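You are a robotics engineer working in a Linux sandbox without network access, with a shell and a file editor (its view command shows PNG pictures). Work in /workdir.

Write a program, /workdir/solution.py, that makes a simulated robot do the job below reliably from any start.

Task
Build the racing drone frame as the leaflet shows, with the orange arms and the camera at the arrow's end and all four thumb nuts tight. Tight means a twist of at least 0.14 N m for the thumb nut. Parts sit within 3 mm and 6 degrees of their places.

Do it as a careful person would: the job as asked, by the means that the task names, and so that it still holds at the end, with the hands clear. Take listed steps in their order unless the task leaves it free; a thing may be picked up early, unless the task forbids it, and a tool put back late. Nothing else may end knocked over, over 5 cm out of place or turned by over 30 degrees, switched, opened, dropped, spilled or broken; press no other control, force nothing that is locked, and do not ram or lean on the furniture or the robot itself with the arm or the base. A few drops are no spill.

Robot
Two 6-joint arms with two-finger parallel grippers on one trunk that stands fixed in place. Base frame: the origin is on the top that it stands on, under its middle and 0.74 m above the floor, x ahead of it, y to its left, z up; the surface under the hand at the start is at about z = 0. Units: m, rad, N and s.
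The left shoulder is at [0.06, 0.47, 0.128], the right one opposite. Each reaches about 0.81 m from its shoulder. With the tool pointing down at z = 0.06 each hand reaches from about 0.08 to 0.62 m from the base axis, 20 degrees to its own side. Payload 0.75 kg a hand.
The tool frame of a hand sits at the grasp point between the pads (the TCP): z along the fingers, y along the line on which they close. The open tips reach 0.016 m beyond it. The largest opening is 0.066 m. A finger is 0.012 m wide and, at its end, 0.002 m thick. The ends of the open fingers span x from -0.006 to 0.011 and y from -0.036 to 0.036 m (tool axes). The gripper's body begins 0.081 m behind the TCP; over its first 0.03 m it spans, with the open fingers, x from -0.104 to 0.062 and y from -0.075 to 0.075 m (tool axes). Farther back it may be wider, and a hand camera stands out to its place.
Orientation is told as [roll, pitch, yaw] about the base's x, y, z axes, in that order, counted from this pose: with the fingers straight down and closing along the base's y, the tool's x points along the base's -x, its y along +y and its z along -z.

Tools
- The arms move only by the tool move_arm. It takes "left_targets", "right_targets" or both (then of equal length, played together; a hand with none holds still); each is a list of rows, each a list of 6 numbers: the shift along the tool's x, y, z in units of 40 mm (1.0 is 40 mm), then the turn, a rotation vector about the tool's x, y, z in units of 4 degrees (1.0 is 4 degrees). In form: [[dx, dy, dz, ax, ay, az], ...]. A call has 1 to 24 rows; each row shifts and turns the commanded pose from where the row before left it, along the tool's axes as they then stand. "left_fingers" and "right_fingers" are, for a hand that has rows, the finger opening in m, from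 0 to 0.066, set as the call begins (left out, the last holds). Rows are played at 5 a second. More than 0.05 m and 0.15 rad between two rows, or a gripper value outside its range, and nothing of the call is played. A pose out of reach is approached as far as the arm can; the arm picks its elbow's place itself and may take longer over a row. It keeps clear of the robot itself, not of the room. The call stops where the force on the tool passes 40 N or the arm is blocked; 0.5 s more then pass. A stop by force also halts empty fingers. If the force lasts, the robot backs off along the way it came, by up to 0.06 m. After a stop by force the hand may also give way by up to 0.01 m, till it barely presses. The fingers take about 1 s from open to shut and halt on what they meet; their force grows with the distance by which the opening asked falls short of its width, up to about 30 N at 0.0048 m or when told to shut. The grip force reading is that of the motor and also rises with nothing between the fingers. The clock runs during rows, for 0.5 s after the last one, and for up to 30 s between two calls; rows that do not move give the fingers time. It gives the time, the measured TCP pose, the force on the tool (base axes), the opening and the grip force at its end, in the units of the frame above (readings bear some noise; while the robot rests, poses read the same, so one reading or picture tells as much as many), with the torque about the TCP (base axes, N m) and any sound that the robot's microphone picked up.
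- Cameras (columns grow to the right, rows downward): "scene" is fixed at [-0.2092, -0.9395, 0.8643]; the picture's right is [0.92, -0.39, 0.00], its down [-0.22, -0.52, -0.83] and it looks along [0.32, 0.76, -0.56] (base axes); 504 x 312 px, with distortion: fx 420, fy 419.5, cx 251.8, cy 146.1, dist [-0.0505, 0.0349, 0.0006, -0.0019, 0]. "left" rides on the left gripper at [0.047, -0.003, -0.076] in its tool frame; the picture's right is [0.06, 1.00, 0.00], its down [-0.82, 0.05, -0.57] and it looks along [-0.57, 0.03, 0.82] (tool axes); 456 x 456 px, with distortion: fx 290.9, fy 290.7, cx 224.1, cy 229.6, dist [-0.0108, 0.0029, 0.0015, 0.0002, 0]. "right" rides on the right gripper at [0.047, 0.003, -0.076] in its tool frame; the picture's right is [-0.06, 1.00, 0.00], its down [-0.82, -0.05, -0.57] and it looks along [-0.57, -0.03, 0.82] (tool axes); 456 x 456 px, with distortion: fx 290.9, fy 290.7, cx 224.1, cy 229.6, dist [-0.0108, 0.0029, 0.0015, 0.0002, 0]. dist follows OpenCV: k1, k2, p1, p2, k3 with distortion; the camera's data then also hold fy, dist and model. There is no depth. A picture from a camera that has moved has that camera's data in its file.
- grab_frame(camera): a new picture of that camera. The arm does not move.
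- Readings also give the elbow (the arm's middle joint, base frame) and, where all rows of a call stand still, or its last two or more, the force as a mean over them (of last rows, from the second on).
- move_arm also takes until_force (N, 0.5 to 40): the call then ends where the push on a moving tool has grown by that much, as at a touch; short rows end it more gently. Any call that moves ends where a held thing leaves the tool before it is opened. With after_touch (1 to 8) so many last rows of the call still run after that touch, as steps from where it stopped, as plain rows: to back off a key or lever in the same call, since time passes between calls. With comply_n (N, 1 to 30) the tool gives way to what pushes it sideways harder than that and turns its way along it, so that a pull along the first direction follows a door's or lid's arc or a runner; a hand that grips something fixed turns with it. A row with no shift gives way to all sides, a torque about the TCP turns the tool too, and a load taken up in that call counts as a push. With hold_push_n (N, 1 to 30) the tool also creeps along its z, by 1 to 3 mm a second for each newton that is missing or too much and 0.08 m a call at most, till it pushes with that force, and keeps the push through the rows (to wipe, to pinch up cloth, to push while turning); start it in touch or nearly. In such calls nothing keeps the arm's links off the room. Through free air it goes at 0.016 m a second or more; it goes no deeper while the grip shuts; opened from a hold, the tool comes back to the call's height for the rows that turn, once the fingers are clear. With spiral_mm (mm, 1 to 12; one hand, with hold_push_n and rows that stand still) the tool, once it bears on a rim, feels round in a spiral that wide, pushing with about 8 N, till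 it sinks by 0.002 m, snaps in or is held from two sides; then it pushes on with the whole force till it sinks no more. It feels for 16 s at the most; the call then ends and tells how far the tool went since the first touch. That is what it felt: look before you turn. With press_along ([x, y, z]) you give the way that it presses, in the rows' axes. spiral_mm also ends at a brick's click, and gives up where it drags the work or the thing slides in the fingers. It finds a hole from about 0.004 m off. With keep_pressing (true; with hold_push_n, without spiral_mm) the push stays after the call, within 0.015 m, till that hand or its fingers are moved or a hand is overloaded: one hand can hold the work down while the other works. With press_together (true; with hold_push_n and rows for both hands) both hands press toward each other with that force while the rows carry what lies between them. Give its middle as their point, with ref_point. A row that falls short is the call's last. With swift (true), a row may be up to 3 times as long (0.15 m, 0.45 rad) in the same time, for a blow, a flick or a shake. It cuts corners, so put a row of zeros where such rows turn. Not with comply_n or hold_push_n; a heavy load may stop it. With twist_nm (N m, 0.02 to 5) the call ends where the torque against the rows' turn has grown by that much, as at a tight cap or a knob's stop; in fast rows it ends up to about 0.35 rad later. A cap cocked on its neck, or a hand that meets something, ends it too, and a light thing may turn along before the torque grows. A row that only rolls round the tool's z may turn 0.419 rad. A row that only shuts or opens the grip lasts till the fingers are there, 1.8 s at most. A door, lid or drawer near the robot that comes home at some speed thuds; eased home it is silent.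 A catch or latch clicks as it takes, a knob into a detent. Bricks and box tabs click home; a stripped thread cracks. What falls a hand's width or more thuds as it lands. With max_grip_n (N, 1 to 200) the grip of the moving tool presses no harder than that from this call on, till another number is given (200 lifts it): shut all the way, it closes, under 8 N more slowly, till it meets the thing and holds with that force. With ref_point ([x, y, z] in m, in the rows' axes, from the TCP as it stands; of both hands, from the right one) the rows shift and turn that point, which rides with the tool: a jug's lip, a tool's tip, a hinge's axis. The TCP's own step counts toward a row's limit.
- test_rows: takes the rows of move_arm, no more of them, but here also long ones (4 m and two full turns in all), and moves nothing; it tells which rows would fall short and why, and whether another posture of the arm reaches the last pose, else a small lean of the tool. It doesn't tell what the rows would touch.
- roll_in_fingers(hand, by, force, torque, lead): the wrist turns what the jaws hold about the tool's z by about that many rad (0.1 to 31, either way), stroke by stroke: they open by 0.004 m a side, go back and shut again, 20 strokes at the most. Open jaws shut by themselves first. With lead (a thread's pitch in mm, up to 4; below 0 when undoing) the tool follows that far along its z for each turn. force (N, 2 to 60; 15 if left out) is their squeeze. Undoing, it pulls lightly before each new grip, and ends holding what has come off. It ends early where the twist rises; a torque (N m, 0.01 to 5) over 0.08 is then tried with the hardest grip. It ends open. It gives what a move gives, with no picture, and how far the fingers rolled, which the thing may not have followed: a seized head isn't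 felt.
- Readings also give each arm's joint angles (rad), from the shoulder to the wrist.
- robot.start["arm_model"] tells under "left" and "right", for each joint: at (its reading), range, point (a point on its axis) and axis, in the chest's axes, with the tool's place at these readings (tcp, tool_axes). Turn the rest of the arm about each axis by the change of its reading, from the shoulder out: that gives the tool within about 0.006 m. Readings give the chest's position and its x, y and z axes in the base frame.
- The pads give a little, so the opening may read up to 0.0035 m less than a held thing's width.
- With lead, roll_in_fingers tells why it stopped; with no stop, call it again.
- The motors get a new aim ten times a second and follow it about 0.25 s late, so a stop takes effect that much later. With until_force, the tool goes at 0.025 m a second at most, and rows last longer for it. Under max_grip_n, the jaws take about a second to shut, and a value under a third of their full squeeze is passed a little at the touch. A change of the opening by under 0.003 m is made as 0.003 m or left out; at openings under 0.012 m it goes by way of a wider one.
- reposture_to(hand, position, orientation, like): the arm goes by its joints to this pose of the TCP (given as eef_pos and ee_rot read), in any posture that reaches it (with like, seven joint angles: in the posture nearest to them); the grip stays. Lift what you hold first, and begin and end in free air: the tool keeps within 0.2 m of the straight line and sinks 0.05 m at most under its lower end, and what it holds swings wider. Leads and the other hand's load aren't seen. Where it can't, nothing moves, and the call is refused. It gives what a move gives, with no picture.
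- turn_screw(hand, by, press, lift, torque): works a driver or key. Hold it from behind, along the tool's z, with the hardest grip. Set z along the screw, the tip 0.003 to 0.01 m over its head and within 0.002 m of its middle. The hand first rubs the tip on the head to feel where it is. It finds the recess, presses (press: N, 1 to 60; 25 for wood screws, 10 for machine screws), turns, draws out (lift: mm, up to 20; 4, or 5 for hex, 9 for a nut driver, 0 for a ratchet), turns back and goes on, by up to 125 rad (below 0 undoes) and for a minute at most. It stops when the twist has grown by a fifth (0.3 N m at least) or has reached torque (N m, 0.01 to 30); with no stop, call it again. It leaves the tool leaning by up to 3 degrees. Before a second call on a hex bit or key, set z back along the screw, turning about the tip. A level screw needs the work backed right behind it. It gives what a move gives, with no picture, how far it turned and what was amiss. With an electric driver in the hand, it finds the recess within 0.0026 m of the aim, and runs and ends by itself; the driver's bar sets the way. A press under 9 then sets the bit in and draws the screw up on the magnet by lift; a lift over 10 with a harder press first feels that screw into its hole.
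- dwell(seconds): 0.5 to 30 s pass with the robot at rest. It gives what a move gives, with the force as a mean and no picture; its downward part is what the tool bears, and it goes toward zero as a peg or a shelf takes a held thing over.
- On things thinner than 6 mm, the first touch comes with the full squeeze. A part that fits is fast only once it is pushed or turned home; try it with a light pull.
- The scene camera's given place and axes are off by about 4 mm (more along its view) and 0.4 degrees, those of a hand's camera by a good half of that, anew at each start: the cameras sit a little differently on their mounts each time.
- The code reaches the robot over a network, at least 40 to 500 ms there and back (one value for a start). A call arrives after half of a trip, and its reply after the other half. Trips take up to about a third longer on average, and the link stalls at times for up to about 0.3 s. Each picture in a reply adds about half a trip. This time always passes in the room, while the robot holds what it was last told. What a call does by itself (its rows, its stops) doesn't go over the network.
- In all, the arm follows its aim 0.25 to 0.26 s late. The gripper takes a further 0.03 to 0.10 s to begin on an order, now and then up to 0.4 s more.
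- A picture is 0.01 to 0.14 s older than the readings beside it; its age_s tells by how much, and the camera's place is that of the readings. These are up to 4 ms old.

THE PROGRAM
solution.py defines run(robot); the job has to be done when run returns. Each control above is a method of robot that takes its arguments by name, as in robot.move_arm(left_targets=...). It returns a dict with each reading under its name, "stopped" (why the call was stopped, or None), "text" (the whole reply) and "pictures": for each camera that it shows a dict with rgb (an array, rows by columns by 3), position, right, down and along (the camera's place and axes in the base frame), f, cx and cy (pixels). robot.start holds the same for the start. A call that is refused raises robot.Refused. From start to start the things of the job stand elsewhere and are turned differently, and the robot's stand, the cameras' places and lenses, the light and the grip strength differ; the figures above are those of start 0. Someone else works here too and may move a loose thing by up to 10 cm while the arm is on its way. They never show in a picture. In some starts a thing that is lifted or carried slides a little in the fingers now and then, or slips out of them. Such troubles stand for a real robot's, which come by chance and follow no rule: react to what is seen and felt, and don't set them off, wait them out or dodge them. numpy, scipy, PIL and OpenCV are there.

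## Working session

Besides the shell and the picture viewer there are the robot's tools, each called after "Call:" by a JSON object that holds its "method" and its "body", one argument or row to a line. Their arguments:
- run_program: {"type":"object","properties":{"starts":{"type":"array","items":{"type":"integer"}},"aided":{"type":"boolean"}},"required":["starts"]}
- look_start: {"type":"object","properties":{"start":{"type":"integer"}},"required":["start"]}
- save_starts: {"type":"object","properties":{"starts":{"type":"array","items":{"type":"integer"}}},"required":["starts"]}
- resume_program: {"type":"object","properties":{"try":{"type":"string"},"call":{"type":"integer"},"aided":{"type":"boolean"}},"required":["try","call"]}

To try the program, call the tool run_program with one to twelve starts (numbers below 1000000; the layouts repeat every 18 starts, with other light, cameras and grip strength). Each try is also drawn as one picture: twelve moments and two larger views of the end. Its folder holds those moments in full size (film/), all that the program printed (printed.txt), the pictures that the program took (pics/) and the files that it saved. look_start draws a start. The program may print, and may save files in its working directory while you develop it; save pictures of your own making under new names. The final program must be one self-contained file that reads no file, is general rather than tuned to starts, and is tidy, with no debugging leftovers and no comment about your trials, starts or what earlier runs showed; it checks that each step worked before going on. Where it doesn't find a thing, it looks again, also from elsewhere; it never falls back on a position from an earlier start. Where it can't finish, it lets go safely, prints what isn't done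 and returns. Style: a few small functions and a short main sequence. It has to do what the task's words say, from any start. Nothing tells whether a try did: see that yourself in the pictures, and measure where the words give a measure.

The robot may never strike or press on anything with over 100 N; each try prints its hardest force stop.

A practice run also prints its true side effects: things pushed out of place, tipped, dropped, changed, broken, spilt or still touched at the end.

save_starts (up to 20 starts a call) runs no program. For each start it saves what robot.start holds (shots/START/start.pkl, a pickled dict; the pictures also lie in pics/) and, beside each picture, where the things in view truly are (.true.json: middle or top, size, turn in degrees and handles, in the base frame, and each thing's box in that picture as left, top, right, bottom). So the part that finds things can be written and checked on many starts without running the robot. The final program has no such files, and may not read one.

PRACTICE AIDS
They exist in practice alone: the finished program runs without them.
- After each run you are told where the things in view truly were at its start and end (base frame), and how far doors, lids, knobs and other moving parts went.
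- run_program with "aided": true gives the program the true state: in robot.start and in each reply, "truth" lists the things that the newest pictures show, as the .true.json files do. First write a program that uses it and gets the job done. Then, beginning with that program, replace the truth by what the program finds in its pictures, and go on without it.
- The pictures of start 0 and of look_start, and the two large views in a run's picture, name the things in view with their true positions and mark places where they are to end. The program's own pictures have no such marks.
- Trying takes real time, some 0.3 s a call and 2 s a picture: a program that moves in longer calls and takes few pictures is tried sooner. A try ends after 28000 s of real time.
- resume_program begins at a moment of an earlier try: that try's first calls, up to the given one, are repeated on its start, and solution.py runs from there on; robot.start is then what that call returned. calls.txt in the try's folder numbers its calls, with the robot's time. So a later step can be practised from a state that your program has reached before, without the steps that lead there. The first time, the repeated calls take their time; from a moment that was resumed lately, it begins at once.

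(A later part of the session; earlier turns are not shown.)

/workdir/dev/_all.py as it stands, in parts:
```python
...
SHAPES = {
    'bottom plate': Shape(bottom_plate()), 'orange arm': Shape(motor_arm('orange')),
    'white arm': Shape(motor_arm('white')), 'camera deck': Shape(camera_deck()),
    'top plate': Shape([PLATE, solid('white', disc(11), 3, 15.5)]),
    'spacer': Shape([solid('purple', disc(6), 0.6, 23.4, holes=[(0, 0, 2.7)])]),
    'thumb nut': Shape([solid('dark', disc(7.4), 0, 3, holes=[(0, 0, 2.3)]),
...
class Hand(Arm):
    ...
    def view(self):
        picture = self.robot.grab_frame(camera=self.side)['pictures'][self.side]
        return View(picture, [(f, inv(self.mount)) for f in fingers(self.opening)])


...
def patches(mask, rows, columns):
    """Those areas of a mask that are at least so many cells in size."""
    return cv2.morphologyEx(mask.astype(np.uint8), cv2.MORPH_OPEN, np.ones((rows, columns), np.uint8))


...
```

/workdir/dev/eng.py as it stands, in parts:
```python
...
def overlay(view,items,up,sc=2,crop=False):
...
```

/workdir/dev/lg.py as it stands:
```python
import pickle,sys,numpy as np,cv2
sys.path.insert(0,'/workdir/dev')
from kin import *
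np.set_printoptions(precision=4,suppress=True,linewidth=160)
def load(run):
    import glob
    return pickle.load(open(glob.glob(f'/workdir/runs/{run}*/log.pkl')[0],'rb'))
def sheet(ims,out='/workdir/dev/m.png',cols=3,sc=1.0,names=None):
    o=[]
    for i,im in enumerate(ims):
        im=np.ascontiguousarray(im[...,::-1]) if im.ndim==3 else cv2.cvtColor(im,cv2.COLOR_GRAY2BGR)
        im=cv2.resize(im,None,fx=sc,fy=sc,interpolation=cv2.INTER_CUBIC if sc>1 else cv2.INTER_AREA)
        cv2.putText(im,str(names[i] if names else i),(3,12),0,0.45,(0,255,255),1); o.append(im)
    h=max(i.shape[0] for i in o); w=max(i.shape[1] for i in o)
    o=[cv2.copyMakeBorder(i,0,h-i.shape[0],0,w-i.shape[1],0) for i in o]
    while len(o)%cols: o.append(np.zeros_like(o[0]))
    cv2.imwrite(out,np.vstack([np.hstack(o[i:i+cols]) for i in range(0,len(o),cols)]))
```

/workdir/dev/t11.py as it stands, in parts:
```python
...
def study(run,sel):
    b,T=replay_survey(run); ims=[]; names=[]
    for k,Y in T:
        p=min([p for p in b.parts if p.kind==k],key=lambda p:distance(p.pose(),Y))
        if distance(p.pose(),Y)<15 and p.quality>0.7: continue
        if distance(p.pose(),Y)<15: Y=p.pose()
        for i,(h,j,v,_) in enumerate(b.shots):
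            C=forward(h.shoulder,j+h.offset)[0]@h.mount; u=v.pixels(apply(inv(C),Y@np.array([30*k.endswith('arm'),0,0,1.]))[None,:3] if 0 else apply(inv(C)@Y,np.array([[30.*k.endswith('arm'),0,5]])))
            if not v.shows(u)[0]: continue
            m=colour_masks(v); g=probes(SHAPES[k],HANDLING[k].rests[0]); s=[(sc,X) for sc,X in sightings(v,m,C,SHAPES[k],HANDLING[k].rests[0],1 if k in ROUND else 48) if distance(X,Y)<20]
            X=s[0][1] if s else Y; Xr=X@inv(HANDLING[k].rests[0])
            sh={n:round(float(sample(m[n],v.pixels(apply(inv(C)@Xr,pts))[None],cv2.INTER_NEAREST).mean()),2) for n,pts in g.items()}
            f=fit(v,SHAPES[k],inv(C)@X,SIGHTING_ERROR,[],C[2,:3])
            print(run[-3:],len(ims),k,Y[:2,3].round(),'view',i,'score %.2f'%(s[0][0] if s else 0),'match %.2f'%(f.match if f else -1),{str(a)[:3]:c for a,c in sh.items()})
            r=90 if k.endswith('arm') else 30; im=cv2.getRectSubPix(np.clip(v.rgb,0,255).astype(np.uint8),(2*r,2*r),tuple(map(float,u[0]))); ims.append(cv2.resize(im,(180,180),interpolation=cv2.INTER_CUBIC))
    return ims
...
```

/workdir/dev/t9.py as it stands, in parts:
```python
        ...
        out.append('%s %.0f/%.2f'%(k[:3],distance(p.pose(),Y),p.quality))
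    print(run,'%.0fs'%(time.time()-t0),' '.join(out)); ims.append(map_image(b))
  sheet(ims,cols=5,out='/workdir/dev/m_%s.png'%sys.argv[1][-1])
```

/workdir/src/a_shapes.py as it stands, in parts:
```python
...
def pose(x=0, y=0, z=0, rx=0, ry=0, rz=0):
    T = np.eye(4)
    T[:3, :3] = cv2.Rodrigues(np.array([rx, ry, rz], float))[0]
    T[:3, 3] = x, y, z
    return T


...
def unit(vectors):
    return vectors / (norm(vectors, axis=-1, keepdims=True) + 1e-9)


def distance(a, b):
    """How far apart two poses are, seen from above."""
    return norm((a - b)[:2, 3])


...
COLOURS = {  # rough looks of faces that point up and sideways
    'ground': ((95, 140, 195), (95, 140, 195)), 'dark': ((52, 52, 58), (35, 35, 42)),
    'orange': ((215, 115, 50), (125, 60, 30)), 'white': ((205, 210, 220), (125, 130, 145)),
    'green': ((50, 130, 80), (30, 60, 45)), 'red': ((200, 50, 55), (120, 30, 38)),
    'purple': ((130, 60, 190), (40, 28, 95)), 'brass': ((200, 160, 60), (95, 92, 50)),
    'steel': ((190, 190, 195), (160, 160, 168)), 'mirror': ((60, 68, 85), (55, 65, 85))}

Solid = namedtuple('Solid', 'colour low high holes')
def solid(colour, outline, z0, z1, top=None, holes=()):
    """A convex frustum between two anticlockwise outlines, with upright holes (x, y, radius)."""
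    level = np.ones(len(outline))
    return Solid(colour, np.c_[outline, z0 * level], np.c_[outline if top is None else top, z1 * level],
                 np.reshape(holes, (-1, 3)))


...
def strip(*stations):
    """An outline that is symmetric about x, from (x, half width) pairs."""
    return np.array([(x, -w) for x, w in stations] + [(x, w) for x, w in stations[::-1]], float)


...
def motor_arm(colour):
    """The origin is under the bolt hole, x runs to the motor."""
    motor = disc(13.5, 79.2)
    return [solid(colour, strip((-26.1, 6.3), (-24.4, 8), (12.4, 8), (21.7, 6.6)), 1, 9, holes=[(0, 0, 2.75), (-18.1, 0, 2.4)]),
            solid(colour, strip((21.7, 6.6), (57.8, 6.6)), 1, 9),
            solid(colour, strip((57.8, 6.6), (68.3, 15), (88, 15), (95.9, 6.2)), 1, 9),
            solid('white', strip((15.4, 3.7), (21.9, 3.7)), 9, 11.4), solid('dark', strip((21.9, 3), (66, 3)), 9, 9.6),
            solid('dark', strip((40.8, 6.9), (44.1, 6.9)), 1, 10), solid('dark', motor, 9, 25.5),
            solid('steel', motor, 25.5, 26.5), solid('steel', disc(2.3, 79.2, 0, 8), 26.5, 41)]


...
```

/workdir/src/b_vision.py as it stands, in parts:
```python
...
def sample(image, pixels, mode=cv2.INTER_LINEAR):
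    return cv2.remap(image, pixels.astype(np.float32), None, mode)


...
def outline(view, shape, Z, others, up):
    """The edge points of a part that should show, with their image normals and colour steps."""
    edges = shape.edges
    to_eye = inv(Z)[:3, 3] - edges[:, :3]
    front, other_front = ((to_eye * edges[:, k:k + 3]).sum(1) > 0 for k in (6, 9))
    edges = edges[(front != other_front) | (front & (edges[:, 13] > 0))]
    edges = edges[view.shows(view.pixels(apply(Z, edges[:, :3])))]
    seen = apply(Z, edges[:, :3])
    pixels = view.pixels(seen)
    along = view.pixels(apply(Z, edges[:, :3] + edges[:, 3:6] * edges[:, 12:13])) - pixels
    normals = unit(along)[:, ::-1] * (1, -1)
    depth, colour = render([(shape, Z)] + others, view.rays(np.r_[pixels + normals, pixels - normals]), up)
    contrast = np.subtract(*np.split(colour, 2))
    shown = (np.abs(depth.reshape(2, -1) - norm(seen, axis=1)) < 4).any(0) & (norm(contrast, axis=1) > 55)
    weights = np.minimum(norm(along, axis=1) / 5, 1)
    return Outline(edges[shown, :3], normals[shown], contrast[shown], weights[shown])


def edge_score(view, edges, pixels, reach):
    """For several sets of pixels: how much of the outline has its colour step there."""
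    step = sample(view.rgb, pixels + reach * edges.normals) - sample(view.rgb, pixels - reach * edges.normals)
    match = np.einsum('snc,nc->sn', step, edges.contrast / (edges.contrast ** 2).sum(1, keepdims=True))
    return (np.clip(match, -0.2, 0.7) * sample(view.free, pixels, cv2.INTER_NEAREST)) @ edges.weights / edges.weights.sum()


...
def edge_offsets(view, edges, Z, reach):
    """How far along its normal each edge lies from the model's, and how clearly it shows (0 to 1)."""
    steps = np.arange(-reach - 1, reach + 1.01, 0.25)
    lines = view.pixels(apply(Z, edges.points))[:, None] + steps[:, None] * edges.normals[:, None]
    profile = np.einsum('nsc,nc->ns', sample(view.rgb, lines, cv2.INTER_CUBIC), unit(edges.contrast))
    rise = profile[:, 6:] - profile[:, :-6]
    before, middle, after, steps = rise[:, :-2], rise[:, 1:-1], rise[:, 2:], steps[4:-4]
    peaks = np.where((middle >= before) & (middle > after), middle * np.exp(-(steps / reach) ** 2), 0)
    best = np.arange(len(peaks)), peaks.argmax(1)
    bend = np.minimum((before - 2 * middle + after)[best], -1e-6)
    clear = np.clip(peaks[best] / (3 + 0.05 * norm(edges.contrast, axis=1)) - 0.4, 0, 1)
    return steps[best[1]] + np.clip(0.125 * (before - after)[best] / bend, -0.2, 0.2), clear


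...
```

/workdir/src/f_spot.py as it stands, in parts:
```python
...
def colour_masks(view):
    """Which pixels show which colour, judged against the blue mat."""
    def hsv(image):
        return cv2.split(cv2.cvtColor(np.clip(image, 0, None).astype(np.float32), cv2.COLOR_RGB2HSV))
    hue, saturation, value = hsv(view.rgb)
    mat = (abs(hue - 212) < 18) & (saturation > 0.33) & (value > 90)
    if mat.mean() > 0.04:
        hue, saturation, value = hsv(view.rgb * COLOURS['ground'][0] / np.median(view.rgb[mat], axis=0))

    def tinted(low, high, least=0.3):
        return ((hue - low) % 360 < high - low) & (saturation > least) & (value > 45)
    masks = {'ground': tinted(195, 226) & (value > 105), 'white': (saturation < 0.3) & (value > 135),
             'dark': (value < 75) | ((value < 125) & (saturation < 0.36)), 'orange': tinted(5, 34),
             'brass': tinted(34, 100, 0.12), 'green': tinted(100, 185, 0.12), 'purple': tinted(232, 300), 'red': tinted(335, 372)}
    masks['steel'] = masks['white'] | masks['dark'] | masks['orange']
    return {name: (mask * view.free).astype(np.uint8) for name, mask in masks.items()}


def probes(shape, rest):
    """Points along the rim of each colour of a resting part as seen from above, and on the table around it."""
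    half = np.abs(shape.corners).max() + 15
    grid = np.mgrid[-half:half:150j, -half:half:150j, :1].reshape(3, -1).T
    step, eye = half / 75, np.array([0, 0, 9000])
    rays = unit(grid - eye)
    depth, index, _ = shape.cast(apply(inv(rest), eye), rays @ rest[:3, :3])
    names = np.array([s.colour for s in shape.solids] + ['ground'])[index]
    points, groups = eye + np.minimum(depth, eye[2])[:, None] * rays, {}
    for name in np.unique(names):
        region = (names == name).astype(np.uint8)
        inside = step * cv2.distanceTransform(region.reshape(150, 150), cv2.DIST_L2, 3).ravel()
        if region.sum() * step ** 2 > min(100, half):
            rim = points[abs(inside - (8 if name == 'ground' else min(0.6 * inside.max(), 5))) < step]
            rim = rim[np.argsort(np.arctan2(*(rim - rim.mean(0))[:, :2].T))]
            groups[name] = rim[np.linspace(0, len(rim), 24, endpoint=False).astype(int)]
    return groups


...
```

View /workdir/dev/m.png

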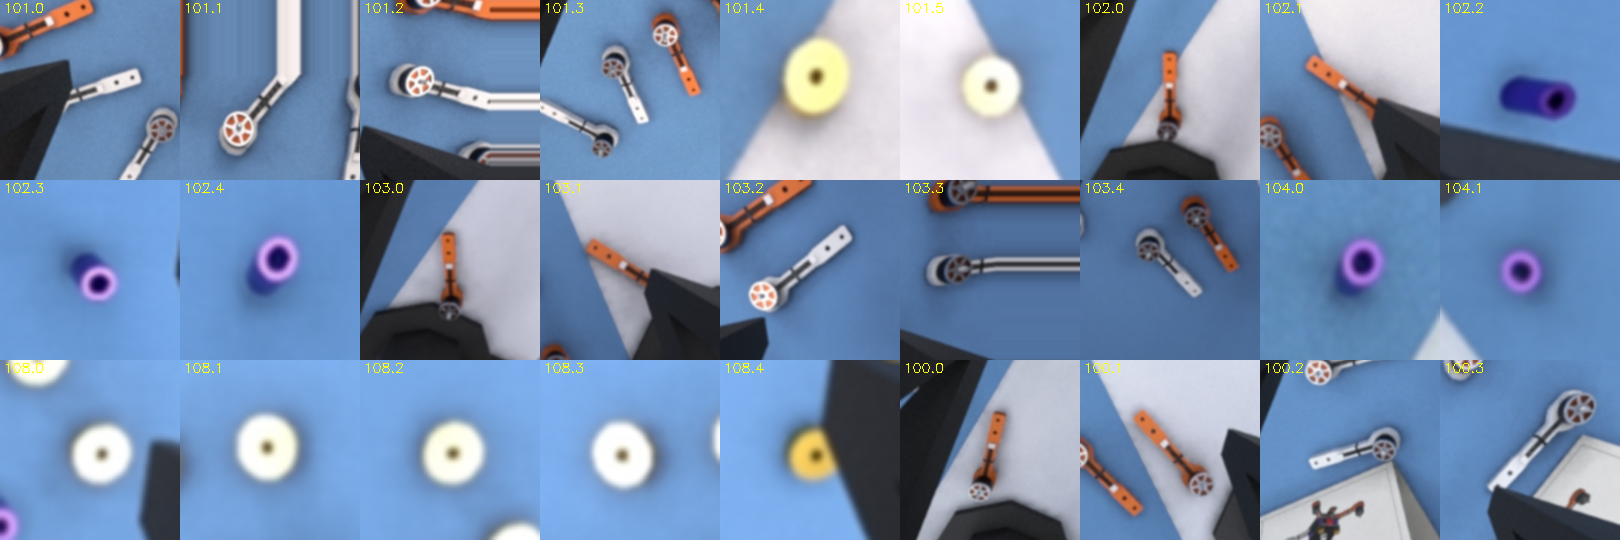

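```bash
cd /workdir && python - <<'E'
def sub(f,a,b):
    s=open(f).read(); assert a in s,(f,a); open(f,'w').write(s.replace(a,b))
f='src/f_spot.py'
sub(f,'''    masks['steel'] = masks['white'] | masks['dark'] | masks['orange']
''','''    masks['steel'] = masks['white'] | masks['dark'] | masks['orange']
    glare = view.rgb[..., :2].min(2) > 225
    masks['brass'] |= glare & (cv2.dilate(patches(glare, 45, 45), np.ones((15, 15))) == 0)
''')
sub(f,"        if region.sum() * step ** 2 > min(100, half):","        if region.sum() * step ** 2 > min(100, half) and name != 'wire':")
f='src/a_shapes.py'
sub(f,"'purple': ((130, 60, 190), (40, 28, 95))","'purple': ((160, 90, 215), (40, 28, 95))")
sub(f,"'mirror': ((60, 68, 85), (55, 65, 85))}","'mirror': ((60, 68, 85), (55, 65, 85))}\nCOLOURS['wire'] = COLOURS['dark']")
sub(f,"solid('dark', strip((21.9, 3), (66, 3)), 9, 9.6)","solid('wire', strip((21.9, 3), (66, 3)), 9, 9.6)")
sub(f,"solid('dark', strip((40.8, 6.9), (44.1, 6.9)), 1, 10)","solid('wire', strip((40.8, 6.9), (44.1, 6.9)), 1, 10)")
sub('dev/t9.py',"    print(run,","    out+=['EXTRA %s %s %.2f'%(p.kind,p.pose()[:2,3].round(),p.quality) for p in b.parts if min(distance(p.pose(),Y) for k,Y in T if k==p.kind)>14]\n    print(run,")
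E
cd dev; export OMP_NUM_THREADS=1 OPENBLAS_NUM_THREADS=1; (python t9.py 009_start10{0,1,2,3,4} & python t9.py 009_start10{5,6,7,8}; wait)
```

```text
009_start105 66s bot 9/0.97 ora 9/0.93 ora 8/0.94 whi 7/0.94 whi 6/0.86 cam 9/0.91 top 9/0.99 spa 9/0.71 spa 9/0.99 spa 7/0.96 spa 9/0.98 thu 9/1.00 thu 10/1.00 thu 10/0.96 thu 10/1.00
009_start106 67s bot 5/0.99 ora 6/0.91 ora 8/0.95 whi 9/0.97 whi 8/0.84 cam 5/0.92 top 5/0.97 spa 166/0.80 spa 4/1.00 spa 4/0.72 spa 1/0.80 thu 2/0.98 thu 3/1.00 thu 3/0.81 thu 2/1.00 EXTRA spacer [0. 0.] 0.00
009_start107 68s bot 5/0.89 ora 6/0.94 ora 6/0.98 whi 5/0.97 whi 4/0.79 cam 5/0.96 top 6/0.90 spa 105/0.94 spa 5/0.94 spa 6/0.99 spa 6/0.97 thu 6/1.00 thu 6/1.00 thu 6/1.00 thu 5/1.00 EXTRA spacer [0. 0.] 0.00
009_start108 69s bot 5/0.86 ora 4/0.94 ora 4/0.96 whi 5/0.95 whi 5/0.97 cam 4/0.96 top 4/1.00 spa 9/0.95 spa 4/1.00 spa 1/0.68 spa 2/0.89 thu 2/0.98 thu 5/0.95 thu 5/0.93 thu 5/1.00
009_start100 70s bot 1/0.96 ora 3/0.89 ora 3/0.94 whi 3/0.94 whi 1/0.76 cam 2/0.93 top 2/0.95 spa 2/0.97 spa 2/0.96 spa 227/0.71 spa 2/0.97 thu 4/1.00 thu 3/0.97 thu 3/1.00 thu 3/0.98
009_start101 69s bot 6/0.97 ora 3/0.95 ora 2/0.98 whi 3/0.84 whi 5/0.87 cam 8/0.97 top 6/0.93 spa 7/0.96 spa 10/1.00 spa 8/0.89 spa 8/0.93 thu 7/0.49 thu 9/0.98 thu 10/1.00 thu 10/0.99
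009_start102 68s bot 1/0.92 ora 1/0.71 ora 2/0.86 whi 3/0.91 whi 2/0.97 cam 2/0.96 top 2/0.98 spa 2/0.94 spa 1/0.61 spa 3/0.66 spa 2/0.98 thu 3/0.97 thu 3/0.92 thu 2/0.89 thu 3/1.00
009_start103 68s bot 1/0.86 ora 4/0.74 ora 7/0.97 whi 6/0.95 whi 3/0.97 cam 1/0.92 top 1/1.00 spa 2/0.98 spa 1/0.98 spa 113/0.00 thu 2/1.00 thu 2/1.00 thu 1/1.00 thu 2/0.94 spa 4/0.96 EXTRA spacer [0. 0.] 0.00
009_start104 66s bot 4/0.82 ora 6/0.86 ora 6/0.94 whi 6/0.98 whi 7/0.98 cam 5/0.94 top 4/0.91 spa 2/0.90 spa 5/1.00 spa 4/1.00 spa 5/0.72 thu 5/1.00 thu 2/1.00 thu 3/1.00 thu 2/1.00
```

```bash
cd /workdir/dev; python - <<'E'
s=open('t11.py').read()
s=s.replace("p.quality>0.7","p.quality>0.75").replace("ims.append(cv2.resize(im,(180,180),interpolation=cv2.INTER_CUBIC))","ov=overlay(v,[(SHAPES[k],f.pose)] if f else [],C[2,:3],sc=4); ims.append(np.vstack([cv2.resize(im,(180,180),interpolation=cv2.INTER_CUBIC),cv2.resize(cv2.getRectSubPix(ov,(8*r,8*r),tuple(map(float,4*u[0]+1.5))),(180,180))]))")
open('t11.py','w').write(s)
E
export OMP_NUM_THREADS=1 OPENBLAS_NUM_THREADS=1; (for r in 100 103; do python t11.py 009_start$r; done > /tmp/a.txt & for r in 106 107; do python t11.py 009_start$r; done > /tmp/b.txt; wait); cat /tmp/a.txt /tmp/b.txt; python - <<'E'
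from lg import *
ims=[];names=[]
for r in (100,103,106,107):
    a=pickle.load(open(f'/tmp/s009_start{r}.pkl','rb')); ims+=a; names+=[f'{r}.{i}' for i in range(len(a))]
sheet(ims,cols=9,names=names)
E
```

```text
100 0 spacer [ 450. -207.] view 1 score 0.00 match 0.60 {'gro': 0.54, 'pur': 0.67}
100 1 spacer [ 450. -207.] view 6 score 0.91 match 0.73 {'gro': 0.54, 'pur': 1.0}
100 2 spacer [ 450. -207.] view 7 score 0.93 match 0.63 {'gro': 0.58, 'pur': 1.0}
103 0 orange arm [125. 275.] view 3 score 0.98 match 0.75 {'gro': 0.08, 'ora': 1.0, 'ste': 1.0}
103 1 orange arm [125. 275.] view 4 score 0.92 match 0.11 {'gro': 0.29, 'ora': 0.79, 'ste': 1.0}
103 2 spacer [ 69. -89.] view 3 score 0.97 match 0.44 {'gro': 0.0, 'pur': 1.0}
103 3 spacer [ 69. -89.] view 8 score 0.96 match 0.57 {'gro': 0.0, 'pur': 1.0}
106 0 spacer [ 176. -418.] view 8 score 0.89 match 0.41 {'gro': 0.0, 'pur': 0.88}
106 1 spacer [ 176. -418.] view 9 score 0.97 match 0.51 {'gro': 0.0, 'pur': 1.0}
106 2 spacer [ 467. -357.] view 5 score 0.92 match 0.78 {'gro': 0.54, 'pur': 1.0}
106 3 spacer [ 467. -357.] view 6 score 0.92 match 0.78 {'gro': 0.58, 'pur': 1.0}
107 0 spacer [485.  -9.] view 1 score 0.94 match 0.61 {'gro': 0.92, 'pur': 0.92}
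107 1 spacer [485.  -9.] view 6 score 0.97 match 0.52 {'gro': 0.88, 'pur': 1.0}
```

View /workdir/dev/m.png

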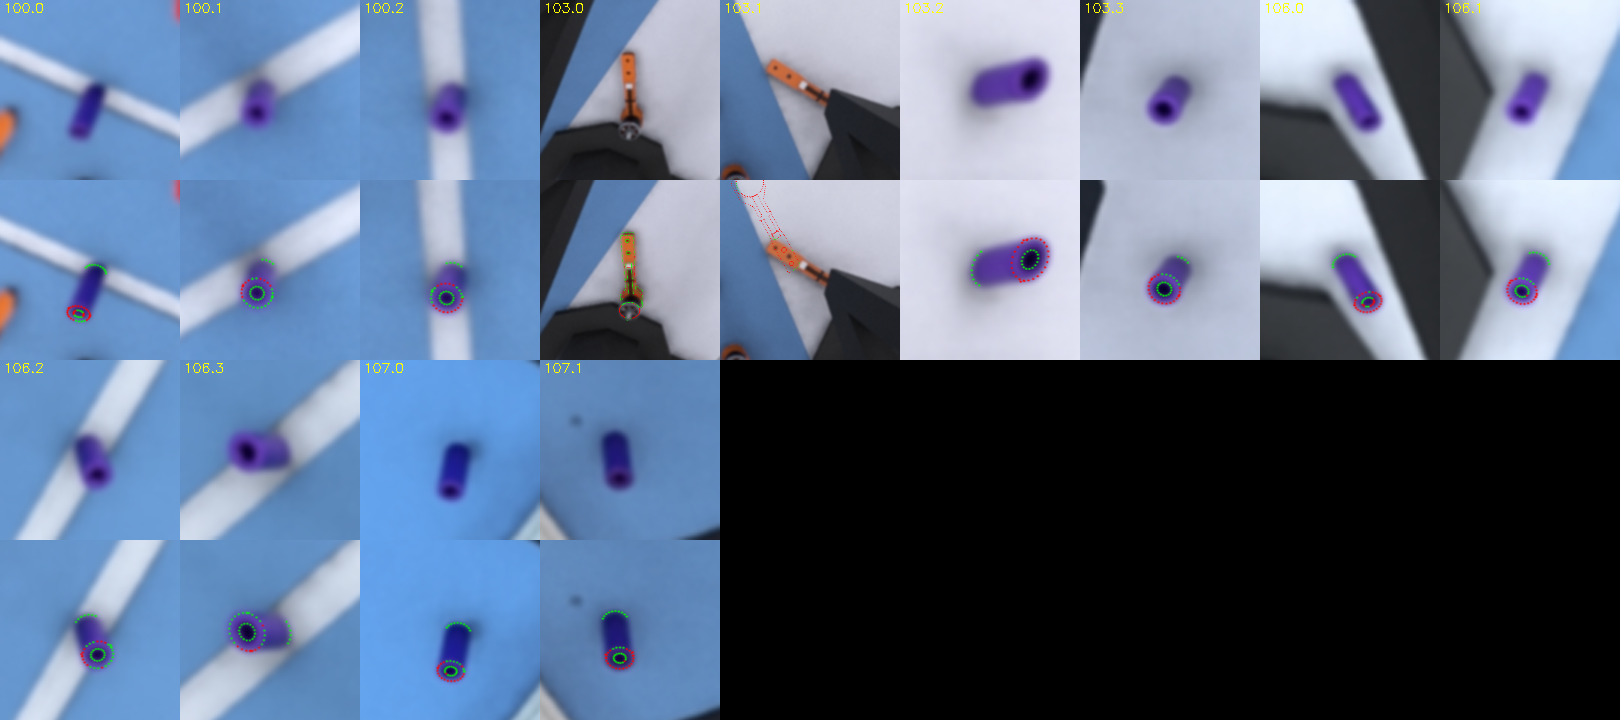

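```bash
cd /workdir && python - <<'E'
def sub(f,a,b):
    s=open(f).read(); assert a in s,(f,a); open(f,'w').write(s.replace(a,b))
f='src/b_vision.py'
sub(f,'''    shown = (np.abs(depth.reshape(2, -1) - norm(seen, axis=1)) < 4).any(0) & (norm(contrast, axis=1) > 55)
''','''    unhidden = (abs(depth.reshape(2, -1) - norm(seen, axis=1)) < 4 + 10 * abs(edges[:, 5])).any(0)
    shown = unhidden & (norm(contrast, axis=1) > 55)
''')
sub(f,'''def edge_score(view''','''def strength(steps, contrast):
    """The size of colour steps. Glare changes colours, so only steps opposite to the expected count nothing."""
    return 0.4 * np.sqrt(np.einsum('...c,...c', steps, steps)) + 0.6 * np.einsum('...c,...c', steps, unit(contrast))


def edge_score(view''')
sub(f,'''    match = np.einsum('snc,nc->sn', step, edges.contrast / (edges.contrast ** 2).sum(1, keepdims=True))
''','''    match = strength(step, edges.contrast.astype(np.float32)) / norm(edges.contrast, axis=1)
''')
sub(f,'''    profile = np.einsum('nsc,nc->ns', sample(view.rgb, lines, cv2.INTER_CUBIC), unit(edges.contrast))
    rise = profile[:, 6:] - profile[:, :-6]
''','''    profile = sample(view.rgb, lines, cv2.INTER_CUBIC)
    rise = strength(profile[:, 6:] - profile[:, :-6], edges.contrast[:, None])
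''')
sub('src/a_shapes.py',"'purple': ((160, 90, 215), (40, 28, 95))","'purple': ((130, 60, 190), (40, 28, 95))")
E
cd dev; export OMP_NUM_THREADS=1 OPENBLAS_NUM_THREADS=1; (python t9.py 009_start10{0,1,2,3} & python t9.py 009_start10{5,6,7,8}; wait); python -m cProfile -s tottime t9.py 009_start104 | head -22 | cut -c1-200
```

```text
009_start105 72s bot 6/0.97 ora 6/0.94 ora 6/0.94 whi 5/0.94 whi 4/0.90 cam 7/0.92 top 7/0.99 spa 7/0.92 spa 7/0.96 spa 4/0.95 spa 7/0.97 thu 7/1.00 thu 8/1.00 thu 8/1.00 thu 8/1.00
009_start106 79s bot 5/0.99 ora 6/0.92 ora 8/0.96 whi 9/0.97 whi 8/0.95 cam 5/0.92 top 5/0.98 spa 1/0.93 spa 4/1.00 spa 4/0.90 spa 1/0.99 thu 228/0.00 thu 2/1.00 thu 3/1.00 thu 2/1.00 EXTRA thumb nut [0. 0.] 0.00
009_start107 75s bot 5/0.95 ora 6/0.98 ora 6/0.99 whi 5/0.98 whi 4/0.85 cam 5/0.94 top 5/0.90 spa 5/0.92 spa 5/0.94 spa 6/0.97 spa 6/0.94 thu 5/1.00 thu 6/1.00 thu 6/1.00 thu 5/1.00
009_start108 79s bot 5/0.87 ora 4/0.96 ora 5/0.96 whi 6/0.95 whi 5/0.98 cam 5/0.96 top 4/1.00 spa 8/0.99 spa 5/1.00 spa 2/0.92 spa 3/0.94 thu 3/1.00 thu 5/1.00 thu 5/1.00 thu 6/1.00
009_start100 77s bot 1/0.96 ora 3/0.89 ora 3/0.97 whi 3/0.93 whi 1/0.88 cam 2/0.93 top 2/0.95 spa 2/0.96 spa 2/0.97 spa 4/0.86 spa 2/0.96 thu 4/1.00 thu 3/1.00 thu 4/1.00 thu 3/0.99
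009_start101 83s bot 6/0.97 ora 3/0.97 ora 2/0.96 whi 2/0.87 whi 4/0.89 cam 8/0.98 top 5/0.93 spa 6/0.97 spa 9/1.00 spa 7/0.95 spa 7/0.95 thu 124/1.00 thu 8/1.00 thu 9/1.00 thu 9/0.98 EXTRA thumb nut [0. 0.] 0.00
009_start102 75s bot 1/0.94 ora 2/0.75 ora 3/0.89 whi 3/0.92 whi 2/0.95 cam 2/0.96 top 1/0.99 spa 2/0.91 spa 3/0.97 spa 4/0.91 spa 221/0.97 thu 4/0.98 thu 3/1.00 thu 2/0.89 thu 3/1.00
009_start103 80s bot 1/0.87 ora 4/0.90 ora 6/0.98 whi 6/0.95 whi 3/0.96 cam 1/0.92 top 1/1.00 spa 2/0.96 spa 1/1.00 spa 2/0.95 thu 1/1.00 thu 2/1.00 thu 1/1.00 thu 2/0.98 spa 4/0.95
009_start104 81s bot 4/0.82 ora 5/0.87 ora 5/0.96 whi 6/0.97 whi 6/0.98 cam 4/0.94 top 4/0.91 spa 3/0.94 spa 4/1.00 spa 4/1.00 spa 5/0.93 thu 5/1.00 thu 3/1.00 thu 3/1.00 thu 3/1.00
         10784997 function calls (10704615 primitive calls) in 83.028 seconds

   Ordered by: internal time

   ncalls  tottime  percall  cumtime  percall filename:lineno(function)
    17450   19.101    0.001   19.101    0.001 _all.py:252(pixels)
    16217    7.299    0.000    7.299    0.000 {remap}
       70    5.863    0.084   49.320    0.705 _all.py:810(sightings)
     2419    5.640    0.002   24.554    0.010 _all.py:797(resemblance)
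    23962    4.437    0.000    4.437    0.000 _all.py:43(apply)
   723497    4.061    0.000    4.061    0.000 {method 'reduce' of 'numpy.ufunc' objects}
    97833    3.677    0.000    3.677    0.000 {method 'astype' of 'numpy.ndarray' objects}
     6048    2.721    0.000    2.721    0.000 {built-in method numpy._core._multiarray_umath.c_einsum}
      819    2.568    0.003   10.973    0.013 _all.py:313(edge_score)
     1813    1.895    0.001    3.513    0.002 _all.py:151(cast)
   348983    1.514    0.000    3.209    0.000 _linalg.py:2623(norm)
      441    1.454    0.003   14.090    0.032 _all.py:320(search)
     2205    1.413    0.001    4.035    0.002 _all.py:337(edge_offsets)
    48875    1.107    0.000    1.444    0.000 _index_tricks_impl.py:344(__getitem__)
      819    0.950    0.001    0.985    0.001 numeric.py:1002(tensordot)
    11023    0.876    0.000    0.876    0.000 _methods.py:98(_clip)
```

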